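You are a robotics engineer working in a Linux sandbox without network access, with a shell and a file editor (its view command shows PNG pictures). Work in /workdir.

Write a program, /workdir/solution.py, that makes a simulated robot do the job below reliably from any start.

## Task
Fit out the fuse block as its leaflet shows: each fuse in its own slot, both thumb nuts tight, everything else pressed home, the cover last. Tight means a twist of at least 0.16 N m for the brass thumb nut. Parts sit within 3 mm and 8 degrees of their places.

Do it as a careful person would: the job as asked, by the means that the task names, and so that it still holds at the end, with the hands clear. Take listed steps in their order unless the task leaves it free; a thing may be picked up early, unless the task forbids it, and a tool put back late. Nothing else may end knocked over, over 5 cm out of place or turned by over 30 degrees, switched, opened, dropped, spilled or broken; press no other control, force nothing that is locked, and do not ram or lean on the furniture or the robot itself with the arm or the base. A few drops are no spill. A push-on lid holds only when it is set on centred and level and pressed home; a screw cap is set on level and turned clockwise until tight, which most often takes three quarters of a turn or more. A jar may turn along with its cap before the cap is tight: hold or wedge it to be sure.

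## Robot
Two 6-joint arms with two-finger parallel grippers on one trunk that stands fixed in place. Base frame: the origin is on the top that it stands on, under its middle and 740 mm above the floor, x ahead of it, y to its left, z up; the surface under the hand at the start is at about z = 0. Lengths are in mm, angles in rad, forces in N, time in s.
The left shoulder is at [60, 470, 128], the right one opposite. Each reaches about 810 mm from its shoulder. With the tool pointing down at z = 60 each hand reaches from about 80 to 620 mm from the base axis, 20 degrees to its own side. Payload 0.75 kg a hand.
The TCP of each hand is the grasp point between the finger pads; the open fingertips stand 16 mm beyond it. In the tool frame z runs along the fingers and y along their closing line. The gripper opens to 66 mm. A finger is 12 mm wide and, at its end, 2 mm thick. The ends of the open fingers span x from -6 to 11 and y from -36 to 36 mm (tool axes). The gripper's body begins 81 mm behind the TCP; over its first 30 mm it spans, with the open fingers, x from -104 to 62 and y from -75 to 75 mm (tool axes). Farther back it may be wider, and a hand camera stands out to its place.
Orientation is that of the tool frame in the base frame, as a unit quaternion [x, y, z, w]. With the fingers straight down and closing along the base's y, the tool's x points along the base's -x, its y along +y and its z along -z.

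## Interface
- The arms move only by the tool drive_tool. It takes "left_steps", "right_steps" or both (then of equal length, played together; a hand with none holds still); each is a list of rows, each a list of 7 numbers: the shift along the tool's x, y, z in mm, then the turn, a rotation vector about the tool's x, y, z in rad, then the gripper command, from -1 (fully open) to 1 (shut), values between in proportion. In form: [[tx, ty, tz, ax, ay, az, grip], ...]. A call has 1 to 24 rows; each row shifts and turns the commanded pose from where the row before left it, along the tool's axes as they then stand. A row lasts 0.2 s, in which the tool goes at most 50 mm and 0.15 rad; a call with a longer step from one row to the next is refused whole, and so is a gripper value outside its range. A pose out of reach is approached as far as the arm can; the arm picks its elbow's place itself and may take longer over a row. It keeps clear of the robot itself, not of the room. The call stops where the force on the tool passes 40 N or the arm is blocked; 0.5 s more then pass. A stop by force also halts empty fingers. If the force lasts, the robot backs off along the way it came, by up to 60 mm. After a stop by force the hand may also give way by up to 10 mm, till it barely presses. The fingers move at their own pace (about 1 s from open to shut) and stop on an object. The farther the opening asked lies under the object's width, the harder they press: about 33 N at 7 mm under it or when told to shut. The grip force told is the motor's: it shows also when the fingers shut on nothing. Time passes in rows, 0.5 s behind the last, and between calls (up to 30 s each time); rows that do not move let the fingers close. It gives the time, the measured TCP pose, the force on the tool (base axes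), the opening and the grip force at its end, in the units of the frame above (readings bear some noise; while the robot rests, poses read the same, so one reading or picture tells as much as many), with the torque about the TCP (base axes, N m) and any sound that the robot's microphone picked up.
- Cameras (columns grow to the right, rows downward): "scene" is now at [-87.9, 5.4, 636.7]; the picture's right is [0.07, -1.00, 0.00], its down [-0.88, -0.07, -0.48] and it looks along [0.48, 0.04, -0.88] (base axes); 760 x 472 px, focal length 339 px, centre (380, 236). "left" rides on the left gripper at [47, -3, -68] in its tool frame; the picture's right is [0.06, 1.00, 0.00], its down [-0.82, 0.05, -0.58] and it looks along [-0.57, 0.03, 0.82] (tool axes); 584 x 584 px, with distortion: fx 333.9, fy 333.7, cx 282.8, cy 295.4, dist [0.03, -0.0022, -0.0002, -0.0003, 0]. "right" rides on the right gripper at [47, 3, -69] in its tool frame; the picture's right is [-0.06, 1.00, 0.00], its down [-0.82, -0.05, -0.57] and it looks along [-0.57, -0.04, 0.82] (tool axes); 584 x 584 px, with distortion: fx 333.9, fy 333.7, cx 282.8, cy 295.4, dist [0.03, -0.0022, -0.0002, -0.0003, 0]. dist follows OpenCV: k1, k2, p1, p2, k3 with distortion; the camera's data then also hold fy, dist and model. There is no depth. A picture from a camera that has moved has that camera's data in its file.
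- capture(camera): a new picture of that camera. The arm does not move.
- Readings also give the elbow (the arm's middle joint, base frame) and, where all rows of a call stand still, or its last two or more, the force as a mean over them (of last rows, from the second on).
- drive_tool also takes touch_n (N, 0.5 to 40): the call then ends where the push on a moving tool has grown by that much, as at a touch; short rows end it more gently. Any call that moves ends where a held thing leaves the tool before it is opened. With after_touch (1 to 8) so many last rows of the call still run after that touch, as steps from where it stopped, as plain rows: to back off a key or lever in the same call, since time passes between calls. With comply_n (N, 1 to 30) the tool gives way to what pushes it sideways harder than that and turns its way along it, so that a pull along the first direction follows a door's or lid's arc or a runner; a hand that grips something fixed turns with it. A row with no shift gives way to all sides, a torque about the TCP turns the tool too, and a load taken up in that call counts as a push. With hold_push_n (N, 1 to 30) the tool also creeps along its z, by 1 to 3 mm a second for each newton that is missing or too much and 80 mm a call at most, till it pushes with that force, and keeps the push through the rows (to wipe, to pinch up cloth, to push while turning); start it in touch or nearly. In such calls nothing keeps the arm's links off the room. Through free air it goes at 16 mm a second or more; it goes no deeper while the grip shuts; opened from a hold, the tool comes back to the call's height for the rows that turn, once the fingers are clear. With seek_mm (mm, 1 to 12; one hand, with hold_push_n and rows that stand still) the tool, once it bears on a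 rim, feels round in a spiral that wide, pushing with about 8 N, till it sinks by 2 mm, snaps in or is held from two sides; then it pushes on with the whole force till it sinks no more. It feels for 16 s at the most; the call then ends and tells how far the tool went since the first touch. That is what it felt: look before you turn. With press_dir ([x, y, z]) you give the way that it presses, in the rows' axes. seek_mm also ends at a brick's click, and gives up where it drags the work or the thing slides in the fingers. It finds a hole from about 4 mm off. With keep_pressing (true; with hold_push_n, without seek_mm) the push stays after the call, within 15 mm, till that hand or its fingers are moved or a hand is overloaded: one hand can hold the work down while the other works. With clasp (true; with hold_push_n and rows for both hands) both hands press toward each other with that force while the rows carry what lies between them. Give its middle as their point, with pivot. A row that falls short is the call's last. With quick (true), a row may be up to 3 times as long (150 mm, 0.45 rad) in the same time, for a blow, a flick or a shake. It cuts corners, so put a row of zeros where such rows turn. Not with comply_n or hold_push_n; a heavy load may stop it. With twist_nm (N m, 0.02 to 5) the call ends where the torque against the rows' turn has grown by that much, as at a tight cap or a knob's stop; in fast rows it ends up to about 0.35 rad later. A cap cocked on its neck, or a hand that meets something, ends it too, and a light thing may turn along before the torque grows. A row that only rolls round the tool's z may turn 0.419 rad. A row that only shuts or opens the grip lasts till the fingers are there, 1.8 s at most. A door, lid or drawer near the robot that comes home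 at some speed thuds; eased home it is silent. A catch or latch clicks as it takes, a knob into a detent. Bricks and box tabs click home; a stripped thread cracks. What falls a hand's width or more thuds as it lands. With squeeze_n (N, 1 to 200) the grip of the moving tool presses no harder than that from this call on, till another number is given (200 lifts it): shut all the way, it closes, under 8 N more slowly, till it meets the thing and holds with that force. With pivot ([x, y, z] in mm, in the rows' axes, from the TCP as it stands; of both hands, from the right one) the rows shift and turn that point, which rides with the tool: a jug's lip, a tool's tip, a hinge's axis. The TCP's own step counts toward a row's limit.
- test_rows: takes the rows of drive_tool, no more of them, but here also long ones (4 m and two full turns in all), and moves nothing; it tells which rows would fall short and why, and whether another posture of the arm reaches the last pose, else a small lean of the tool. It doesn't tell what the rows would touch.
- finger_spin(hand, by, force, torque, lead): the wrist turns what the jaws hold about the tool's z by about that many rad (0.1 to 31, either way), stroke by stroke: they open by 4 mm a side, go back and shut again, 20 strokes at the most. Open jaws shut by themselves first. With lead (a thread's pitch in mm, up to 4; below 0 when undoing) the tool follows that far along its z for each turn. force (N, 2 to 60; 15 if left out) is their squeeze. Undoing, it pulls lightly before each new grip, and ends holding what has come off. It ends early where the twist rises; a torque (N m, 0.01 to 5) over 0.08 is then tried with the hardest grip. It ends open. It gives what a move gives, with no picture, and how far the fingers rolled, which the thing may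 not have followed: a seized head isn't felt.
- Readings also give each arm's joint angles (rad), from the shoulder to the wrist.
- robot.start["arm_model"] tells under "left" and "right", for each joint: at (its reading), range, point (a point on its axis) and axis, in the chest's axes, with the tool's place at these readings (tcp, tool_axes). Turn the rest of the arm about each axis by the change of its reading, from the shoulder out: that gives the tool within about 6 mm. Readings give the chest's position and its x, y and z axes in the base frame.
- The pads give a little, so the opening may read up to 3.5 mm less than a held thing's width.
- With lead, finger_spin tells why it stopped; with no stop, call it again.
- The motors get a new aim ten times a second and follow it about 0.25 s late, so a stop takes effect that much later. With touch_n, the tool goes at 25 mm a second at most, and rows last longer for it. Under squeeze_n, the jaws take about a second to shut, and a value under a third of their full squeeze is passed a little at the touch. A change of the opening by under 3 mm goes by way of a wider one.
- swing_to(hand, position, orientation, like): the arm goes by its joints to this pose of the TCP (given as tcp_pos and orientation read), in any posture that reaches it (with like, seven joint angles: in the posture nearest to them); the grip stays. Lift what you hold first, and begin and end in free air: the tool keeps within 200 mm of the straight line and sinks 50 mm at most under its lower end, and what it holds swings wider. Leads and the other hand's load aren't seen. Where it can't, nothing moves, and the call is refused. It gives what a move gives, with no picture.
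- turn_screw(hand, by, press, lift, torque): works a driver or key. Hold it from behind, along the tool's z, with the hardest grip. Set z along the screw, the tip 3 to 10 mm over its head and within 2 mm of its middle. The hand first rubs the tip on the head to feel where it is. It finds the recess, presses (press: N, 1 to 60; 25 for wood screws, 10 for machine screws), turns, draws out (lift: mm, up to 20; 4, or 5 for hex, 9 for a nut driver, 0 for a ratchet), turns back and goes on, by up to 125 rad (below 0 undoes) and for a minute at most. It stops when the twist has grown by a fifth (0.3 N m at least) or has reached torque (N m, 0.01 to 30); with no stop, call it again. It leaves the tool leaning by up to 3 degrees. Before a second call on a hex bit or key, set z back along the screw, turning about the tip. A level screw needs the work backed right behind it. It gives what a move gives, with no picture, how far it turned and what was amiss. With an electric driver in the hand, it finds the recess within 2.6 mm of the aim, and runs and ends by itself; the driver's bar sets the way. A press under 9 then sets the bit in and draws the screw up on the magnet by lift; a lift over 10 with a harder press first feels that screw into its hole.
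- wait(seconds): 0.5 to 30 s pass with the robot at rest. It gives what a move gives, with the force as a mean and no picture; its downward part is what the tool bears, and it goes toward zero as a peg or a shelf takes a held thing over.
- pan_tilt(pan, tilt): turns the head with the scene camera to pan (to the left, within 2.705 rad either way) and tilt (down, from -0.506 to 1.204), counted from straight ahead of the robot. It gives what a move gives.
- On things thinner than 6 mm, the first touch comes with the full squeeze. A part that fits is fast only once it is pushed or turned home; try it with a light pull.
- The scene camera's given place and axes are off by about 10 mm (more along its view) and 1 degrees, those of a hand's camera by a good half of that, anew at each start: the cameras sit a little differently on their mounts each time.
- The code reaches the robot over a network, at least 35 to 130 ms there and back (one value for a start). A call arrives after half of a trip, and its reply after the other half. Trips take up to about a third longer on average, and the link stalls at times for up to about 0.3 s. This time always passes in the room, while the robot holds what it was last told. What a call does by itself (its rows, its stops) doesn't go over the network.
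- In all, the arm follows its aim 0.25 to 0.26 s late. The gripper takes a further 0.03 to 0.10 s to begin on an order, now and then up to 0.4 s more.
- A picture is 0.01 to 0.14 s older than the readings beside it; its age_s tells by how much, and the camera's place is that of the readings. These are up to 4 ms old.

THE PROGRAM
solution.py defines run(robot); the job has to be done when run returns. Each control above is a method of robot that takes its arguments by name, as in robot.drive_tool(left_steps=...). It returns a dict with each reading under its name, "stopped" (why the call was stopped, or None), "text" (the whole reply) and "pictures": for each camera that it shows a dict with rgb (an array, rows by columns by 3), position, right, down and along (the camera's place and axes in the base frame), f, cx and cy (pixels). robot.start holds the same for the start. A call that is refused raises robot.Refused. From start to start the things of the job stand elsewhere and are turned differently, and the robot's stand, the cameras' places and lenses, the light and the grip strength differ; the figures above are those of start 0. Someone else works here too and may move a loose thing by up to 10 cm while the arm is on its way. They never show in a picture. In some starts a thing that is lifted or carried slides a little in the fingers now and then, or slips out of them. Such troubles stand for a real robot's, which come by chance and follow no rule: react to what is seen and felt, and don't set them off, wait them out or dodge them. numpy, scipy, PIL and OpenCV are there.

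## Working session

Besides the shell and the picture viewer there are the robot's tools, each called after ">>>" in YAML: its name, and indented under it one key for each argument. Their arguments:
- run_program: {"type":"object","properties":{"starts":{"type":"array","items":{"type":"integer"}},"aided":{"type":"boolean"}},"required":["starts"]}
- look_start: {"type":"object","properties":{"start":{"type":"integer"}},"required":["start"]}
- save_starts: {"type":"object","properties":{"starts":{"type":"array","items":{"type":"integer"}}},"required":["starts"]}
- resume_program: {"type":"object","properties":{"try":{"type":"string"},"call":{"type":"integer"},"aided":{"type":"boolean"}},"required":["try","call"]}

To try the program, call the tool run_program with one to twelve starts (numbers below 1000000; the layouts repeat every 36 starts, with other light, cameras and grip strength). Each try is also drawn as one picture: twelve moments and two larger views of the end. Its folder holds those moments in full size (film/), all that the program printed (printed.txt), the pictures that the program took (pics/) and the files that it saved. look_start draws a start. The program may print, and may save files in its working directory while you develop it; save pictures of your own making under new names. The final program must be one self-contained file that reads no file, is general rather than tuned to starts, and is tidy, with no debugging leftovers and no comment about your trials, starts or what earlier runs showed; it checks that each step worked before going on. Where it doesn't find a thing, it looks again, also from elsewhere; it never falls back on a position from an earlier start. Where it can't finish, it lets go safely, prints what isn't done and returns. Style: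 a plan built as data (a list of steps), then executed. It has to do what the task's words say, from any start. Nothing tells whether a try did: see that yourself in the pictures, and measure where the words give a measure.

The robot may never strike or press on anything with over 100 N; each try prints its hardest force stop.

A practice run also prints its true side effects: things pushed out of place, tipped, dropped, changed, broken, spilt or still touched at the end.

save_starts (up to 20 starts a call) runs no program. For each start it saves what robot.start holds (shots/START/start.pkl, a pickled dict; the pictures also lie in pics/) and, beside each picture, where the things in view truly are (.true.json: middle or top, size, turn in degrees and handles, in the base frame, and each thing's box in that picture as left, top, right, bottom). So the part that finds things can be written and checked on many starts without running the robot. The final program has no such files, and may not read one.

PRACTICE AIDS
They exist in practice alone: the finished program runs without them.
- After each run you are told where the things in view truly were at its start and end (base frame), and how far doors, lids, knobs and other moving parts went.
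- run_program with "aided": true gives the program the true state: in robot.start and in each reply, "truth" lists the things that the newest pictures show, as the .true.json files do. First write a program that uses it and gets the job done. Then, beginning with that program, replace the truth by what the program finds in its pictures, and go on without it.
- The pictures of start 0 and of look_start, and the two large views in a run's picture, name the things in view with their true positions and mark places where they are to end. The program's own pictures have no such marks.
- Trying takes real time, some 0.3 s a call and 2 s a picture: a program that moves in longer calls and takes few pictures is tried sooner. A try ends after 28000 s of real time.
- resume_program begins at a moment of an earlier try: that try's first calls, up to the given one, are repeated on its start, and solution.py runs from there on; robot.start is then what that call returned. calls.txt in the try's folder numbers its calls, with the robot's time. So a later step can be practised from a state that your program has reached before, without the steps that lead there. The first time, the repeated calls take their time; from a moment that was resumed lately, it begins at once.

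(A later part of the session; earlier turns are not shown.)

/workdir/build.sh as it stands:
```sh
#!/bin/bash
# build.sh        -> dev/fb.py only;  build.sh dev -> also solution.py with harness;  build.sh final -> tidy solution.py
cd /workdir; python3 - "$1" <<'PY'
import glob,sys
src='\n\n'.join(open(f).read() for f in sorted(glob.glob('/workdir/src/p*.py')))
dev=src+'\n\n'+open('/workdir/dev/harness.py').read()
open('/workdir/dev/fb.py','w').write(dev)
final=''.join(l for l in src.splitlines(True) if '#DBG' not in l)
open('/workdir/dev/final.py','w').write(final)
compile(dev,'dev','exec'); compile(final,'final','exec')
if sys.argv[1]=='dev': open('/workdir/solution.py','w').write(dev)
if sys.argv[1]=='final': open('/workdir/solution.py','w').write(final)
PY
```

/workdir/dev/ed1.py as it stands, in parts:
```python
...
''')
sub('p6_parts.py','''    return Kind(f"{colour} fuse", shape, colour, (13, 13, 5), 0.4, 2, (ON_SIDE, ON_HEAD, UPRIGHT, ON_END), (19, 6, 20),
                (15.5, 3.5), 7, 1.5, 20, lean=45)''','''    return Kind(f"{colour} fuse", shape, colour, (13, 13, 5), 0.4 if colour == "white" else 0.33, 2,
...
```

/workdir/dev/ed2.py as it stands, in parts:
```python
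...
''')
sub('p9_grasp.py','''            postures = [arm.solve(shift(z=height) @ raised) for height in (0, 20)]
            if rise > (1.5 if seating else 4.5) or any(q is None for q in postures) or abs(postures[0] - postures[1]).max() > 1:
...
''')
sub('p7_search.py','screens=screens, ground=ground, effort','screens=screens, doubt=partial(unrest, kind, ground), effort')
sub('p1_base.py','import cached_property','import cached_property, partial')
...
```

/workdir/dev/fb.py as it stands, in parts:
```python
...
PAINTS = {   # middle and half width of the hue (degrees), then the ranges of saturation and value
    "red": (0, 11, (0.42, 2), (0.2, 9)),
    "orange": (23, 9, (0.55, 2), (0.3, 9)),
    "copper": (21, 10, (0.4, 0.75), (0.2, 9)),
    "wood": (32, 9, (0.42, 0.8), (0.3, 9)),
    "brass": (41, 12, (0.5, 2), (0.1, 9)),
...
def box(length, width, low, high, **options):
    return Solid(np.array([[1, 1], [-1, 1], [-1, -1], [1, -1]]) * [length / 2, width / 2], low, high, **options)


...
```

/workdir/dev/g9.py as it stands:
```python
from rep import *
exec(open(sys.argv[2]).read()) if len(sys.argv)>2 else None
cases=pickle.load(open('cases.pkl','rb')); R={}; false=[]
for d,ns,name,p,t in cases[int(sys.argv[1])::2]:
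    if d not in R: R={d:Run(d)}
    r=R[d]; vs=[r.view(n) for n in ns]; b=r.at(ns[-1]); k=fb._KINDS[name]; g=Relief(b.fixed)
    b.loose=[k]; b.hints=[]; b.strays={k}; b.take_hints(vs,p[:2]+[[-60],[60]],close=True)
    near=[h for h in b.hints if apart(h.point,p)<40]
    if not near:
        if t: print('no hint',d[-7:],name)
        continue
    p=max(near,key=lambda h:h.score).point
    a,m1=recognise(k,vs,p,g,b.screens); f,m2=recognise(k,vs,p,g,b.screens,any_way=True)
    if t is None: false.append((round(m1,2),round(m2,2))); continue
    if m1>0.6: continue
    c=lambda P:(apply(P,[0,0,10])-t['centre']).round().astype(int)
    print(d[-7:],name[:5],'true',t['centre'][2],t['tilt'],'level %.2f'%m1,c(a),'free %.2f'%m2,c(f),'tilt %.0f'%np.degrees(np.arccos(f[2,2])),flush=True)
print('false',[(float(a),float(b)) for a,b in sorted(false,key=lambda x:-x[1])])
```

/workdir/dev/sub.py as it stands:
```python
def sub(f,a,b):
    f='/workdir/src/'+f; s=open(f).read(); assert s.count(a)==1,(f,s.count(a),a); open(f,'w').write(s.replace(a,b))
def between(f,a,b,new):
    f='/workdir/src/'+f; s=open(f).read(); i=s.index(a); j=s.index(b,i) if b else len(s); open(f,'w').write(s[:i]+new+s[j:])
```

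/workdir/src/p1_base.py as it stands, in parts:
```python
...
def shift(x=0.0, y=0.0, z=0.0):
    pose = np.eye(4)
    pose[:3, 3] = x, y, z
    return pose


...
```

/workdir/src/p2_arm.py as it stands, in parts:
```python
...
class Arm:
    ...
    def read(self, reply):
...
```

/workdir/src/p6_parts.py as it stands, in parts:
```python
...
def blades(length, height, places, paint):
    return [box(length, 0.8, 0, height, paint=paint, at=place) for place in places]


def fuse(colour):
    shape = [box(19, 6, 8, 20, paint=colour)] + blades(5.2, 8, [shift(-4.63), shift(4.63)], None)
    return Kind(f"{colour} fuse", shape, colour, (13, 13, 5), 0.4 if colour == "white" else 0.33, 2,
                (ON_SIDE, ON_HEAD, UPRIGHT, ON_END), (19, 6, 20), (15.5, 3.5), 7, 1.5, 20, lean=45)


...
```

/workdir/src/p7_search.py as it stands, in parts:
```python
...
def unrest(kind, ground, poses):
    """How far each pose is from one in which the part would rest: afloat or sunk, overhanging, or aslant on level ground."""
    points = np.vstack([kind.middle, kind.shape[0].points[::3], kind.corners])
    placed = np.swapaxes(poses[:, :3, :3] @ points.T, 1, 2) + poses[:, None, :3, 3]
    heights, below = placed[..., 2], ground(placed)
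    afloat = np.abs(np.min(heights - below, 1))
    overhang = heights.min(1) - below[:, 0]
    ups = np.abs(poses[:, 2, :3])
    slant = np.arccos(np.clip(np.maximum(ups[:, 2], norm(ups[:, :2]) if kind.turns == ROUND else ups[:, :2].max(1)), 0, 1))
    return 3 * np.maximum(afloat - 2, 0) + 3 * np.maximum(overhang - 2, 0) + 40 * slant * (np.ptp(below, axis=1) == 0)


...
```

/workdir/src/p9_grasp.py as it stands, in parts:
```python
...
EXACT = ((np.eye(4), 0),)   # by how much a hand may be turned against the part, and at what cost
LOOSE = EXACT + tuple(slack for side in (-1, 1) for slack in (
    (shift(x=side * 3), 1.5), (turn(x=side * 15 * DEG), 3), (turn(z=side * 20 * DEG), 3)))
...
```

```bash
cd /workdir/dev; python3 - <<'E'
from sub import *
sub('p6_parts.py','shape = [box(19, 6, 8, 20, paint=colour)] + blades(5.2, 8,','shape = [box(18.4, 5.8, 7.9, 19.8, paint=colour)] + blades(4.8, 7.9,')
sub('p7_search.py','return 3 * np.maximum(afloat - 2, 0) + 3 * np.maximum(overhang - 2, 0) + 40 * slant','return 3 * np.maximum(afloat - 2.5, 0) + 6 * np.maximum(overhang - 2.5, 0) + 80 * slant')
sub('p9_grasp.py','LOOSE = EXACT + tuple(','LOOSE = EXACT + ((shift(z=-3), 3),) + tuple(')
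s=open('g9.py').read()
s=s.replace("false.append((round(m1,2),round(m2,2)))","false.append((round(m1,2),round(m2,2),int(p[2])))").replace("[(float(a),float(b)) for a,b in sorted(false,key=lambda x:-x[1])]","[(float(a),float(b),c) for a,b,c in sorted(false,key=lambda x:-x[1])][:9]")
s=s.replace("if m1>0.6: continue","if t['centre'][2]<4 and m2<m1+0.06 and m1>0.52: continue")
open('g9.py','w').write(s)
E
cd ..; ./build.sh; cd dev; cat > v1.py <<'E'
fb.PAINTS['white']=(45,45,(0.045,0.15),(0.36,9))
E
(python3 g9.py 0 > o0.txt & python3 g9.py 1 > o1.txt; wait); cat o0.txt o1.txt | sort; (python3 g9.py 0 v1.py > o0.txt & python3 g9.py 1 v1.py > o1.txt; wait); cat o0.txt o1.txt | sort | grep -E "white|false"
```

```text
_start0 blue  true 10.0 90 level 0.24 [-8 -4 -1] free 0.49 [-5  1 -1] tilt 102
_start0 blue  true 10.0 90 level 0.24 [-9 -7  2] free 0.43 [-4  1 -1] tilt 95
_start0 blue  true 8.0 90 level 0.42 [-8 -1 -4] free 0.68 [-7  0  0] tilt 89
_start7 yello true 10.0 180 level 0.29 [ 8 -1 -5] free 0.62 [ 0 -1  1] tilt 179
false [(0.3, 0.43, 40), (0.29, 0.4, 40), (0.31, 0.39, 40), (0.32, 0.38, 40), (0.31, 0.37, 40), (0.29, 0.35, 17), (0.27, 0.35, 17), (0.25, 0.35, 17), (0.29, 0.33, 17)]
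false [(0.31, 0.52, 40), (0.23, 0.5, 8), (0.38, 0.5, 40), (0.29, 0.4, 40), (0.29, 0.39, 40), (0.34, 0.38, 40), (0.32, 0.37, 40), (0.29, 0.37, 40), (0.27, 0.37, 40)]
start13 white true 18.0 0 level 0.25 [-2 -3 -5] free 0.50 [ 0 -2 -1] tilt 3
start13 white true 18.0 0 level 0.25 [-4 -4 -5] free 0.53 [ 0 -2 -1] tilt 4
start13 white true 43.0 90 level 0.74 [-1  0  2] free 0.74 [-1  0  2] tilt 90
start16 white true 7.0 89 level 0.57 [-5  0 -2] free 0.66 [-5  0  0] tilt 99
start17 blue  true 6.0 113 level 0.55 [-5  3 -1] free 0.68 [-5  4  2] tilt 119
start21 green true 7.0 71 level 0.50 [-1  1 -1] free 0.69 [ 3 -5  3] tilt 104
start21 red f true 8.0 63 level 0.39 [-1 -1 -3] free 0.72 [-1 -1  0] tilt 61
start24 red f true 7.0 115 level 0.52 [ 1  1 -1] free 0.70 [1 1 0] tilt 119
start36 blue  true 8.0 90 level 0.50 [-7  0 -4] free 0.70 [-7  1  0] tilt 88
start49 white true 18.0 0 level 0.25 [-5  3 -5] free 0.44 [ 0 -3  3] tilt 175
start49 white true 18.0 0 level 0.25 [-5  4 -5] free 0.45 [ 0 -3  3] tilt 175
start49 white true 18.0 0 level 0.26 [-3 -3 -5] free 0.48 [ 0 -3  3] tilt 173
start49 white true 18.0 0 level 0.26 [-5 -2 -6] free 0.45 [-1 -2  3] tilt 7
start49 white true 18.0 0 level 0.27 [-6 -9 -6] free 0.50 [-1 -2  4] tilt 162
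start50 yello true 10.0 180 level 0.30 [16 -4 -8] free 0.52 [10 -1  2] tilt 179
start54 white true 3.0 90 level 0.59 [-2  0  1] free 0.67 [-2  0  1] tilt 81
start54 yello true 3.0 90 level 0.63 [-2 -2  1] free 0.69 [-2 -2  1] tilt 83
start60 blue  true 3.0 90 level 0.63 [0 2 0] free 0.71 [0 2 0] tilt 85
start63 green true 18.0 0 level 0.28 [ 8 -9 -5] free 0.55 [ 6 -8  1] tilt 5
start63 green true 18.0 0 level 0.33 [10 -6 -4] free 0.56 [ 7 -6  1] tilt 14
start63 white true 3.0 90 level 0.49 [ 6 -8  2] free 0.57 [ 6 -8  0] tilt 80
start66 white true 18.0 15 level 0.28 [-6  1 -5] free 0.57 [-1  1  0] tilt 16
start67 white true 11.0 90 level 0.59 [-3  1  2] free 0.61 [-2  2  2] tilt 96
start70 yello true 9.0 90 level 0.47 [-5  0 -4] free 0.62 [-6  0  1] tilt 86
false [(0.29, 0.68, 8), (0.34, 0.49, 40), (0.31, 0.48, 40), (0.35, 0.42, 40), (0.37, 0.39, 17), (0.29, 0.37, 17), (0.28, 0.37, 17), (0.3, 0.36, 17), (0.28, 0.35, 40)]
false [(0.31, 0.44, 40), (0.34, 0.39, 40), (0.29, 0.38, 8), (0.32, 0.37, 8), (0.3, 0.37, 40), (0.3, 0.36, 17), (0.27, 0.36, 8), (0.26, 0.36, 0), (0.35, 0.36, 17)]
start13 white true 18.0 0 level 0.27 [-5  4 -5] free 0.59 [-1 -2  1] tilt 3
start13 white true 18.0 0 level 0.29 [-2 -3 -5] free 0.62 [-1 -2  1] tilt 3
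start13 white true 43.0 90 level 0.68 [-1 -1  1] free 0.69 [-1  0  1] tilt 90
start16 white true 7.0 89 level 0.57 [-5  0 -2] free 0.65 [-5  0  0] tilt 98
start49 white true 18.0 0 level 0.27 [-3 -3 -5] free 0.61 [-1 -2  0] tilt 4
start49 white true 18.0 0 level 0.27 [-5  4 -5] free 0.65 [-1 -2  0] tilt 3
start49 white true 18.0 0 level 0.29 [-5  4 -5] free 0.62 [-1 -2 -1] tilt 2
start49 white true 18.0 0 level 0.29 [-5  4 -5] free 0.65 [-1 -2  0] tilt 0
start49 white true 18.0 0 level 0.29 [-9  0 -7] free 0.55 [-1 -2  4] tilt 161
start54 white true 3.0 90 level 0.58 [-1  0  1] free 0.66 [-2  0  2] tilt 81
start63 white true 3.0 90 level 0.47 [ 6 -7  1] free 0.47 [ 6 -7  1] tilt 90
start66 white true 18.0 15 level 0.31 [-4  1 -5] free 0.63 [-1  1 -1] tilt 15
start67 white true 11.0 90 level 0.64 [-3  1  1] free 0.65 [-2  1  2] tilt 91
```

```bash
cd /workdir; ls; cat build.sh; wc -l src/*.py; cat only.json
```

```text
build.sh
dev
mont.py
only.json
pics
runs
shots
solution.py
src
src_old
start0
view
#!/bin/bash
# build.sh        -> dev/fb.py only;  build.sh dev -> also solution.py with harness;  build.sh final -> tidy solution.py
cd /workdir; python3 - "$1" <<'PY'
import glob,sys
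src='\n\n'.join(open(f).read() for f in sorted(glob.glob('/workdir/src/p*.py')))
dev=src+'\n\n'+open('/workdir/dev/harness.py').read()
open('/workdir/dev/fb.py','w').write(dev)
final=''.join(l for l in src.splitlines(True) if '#DBG' not in l)
open('/workdir/dev/final.py','w').write(final)
compile(dev,'dev','exec'); compile(final,'final','exec')
if sys.argv[1]=='dev': open('/workdir/solution.py','w').write(dev)
if sys.argv[1]=='final': open('/workdir/solution.py','w').write(final)
PY
   90 src/p1_base.py
  248 src/p2_arm.py
  306 src/p3_vision.py
  117 src/p4_shapes.py
  132 src/p5_room.py
   70 src/p6_parts.py
   86 src/p7_search.py
  247 src/p8_bench.py
  131 src/p9_grasp.py
  317 src/pa_job.py
 1744 total
{"*":["white","blue","green","orange","yellow","red"]}
```

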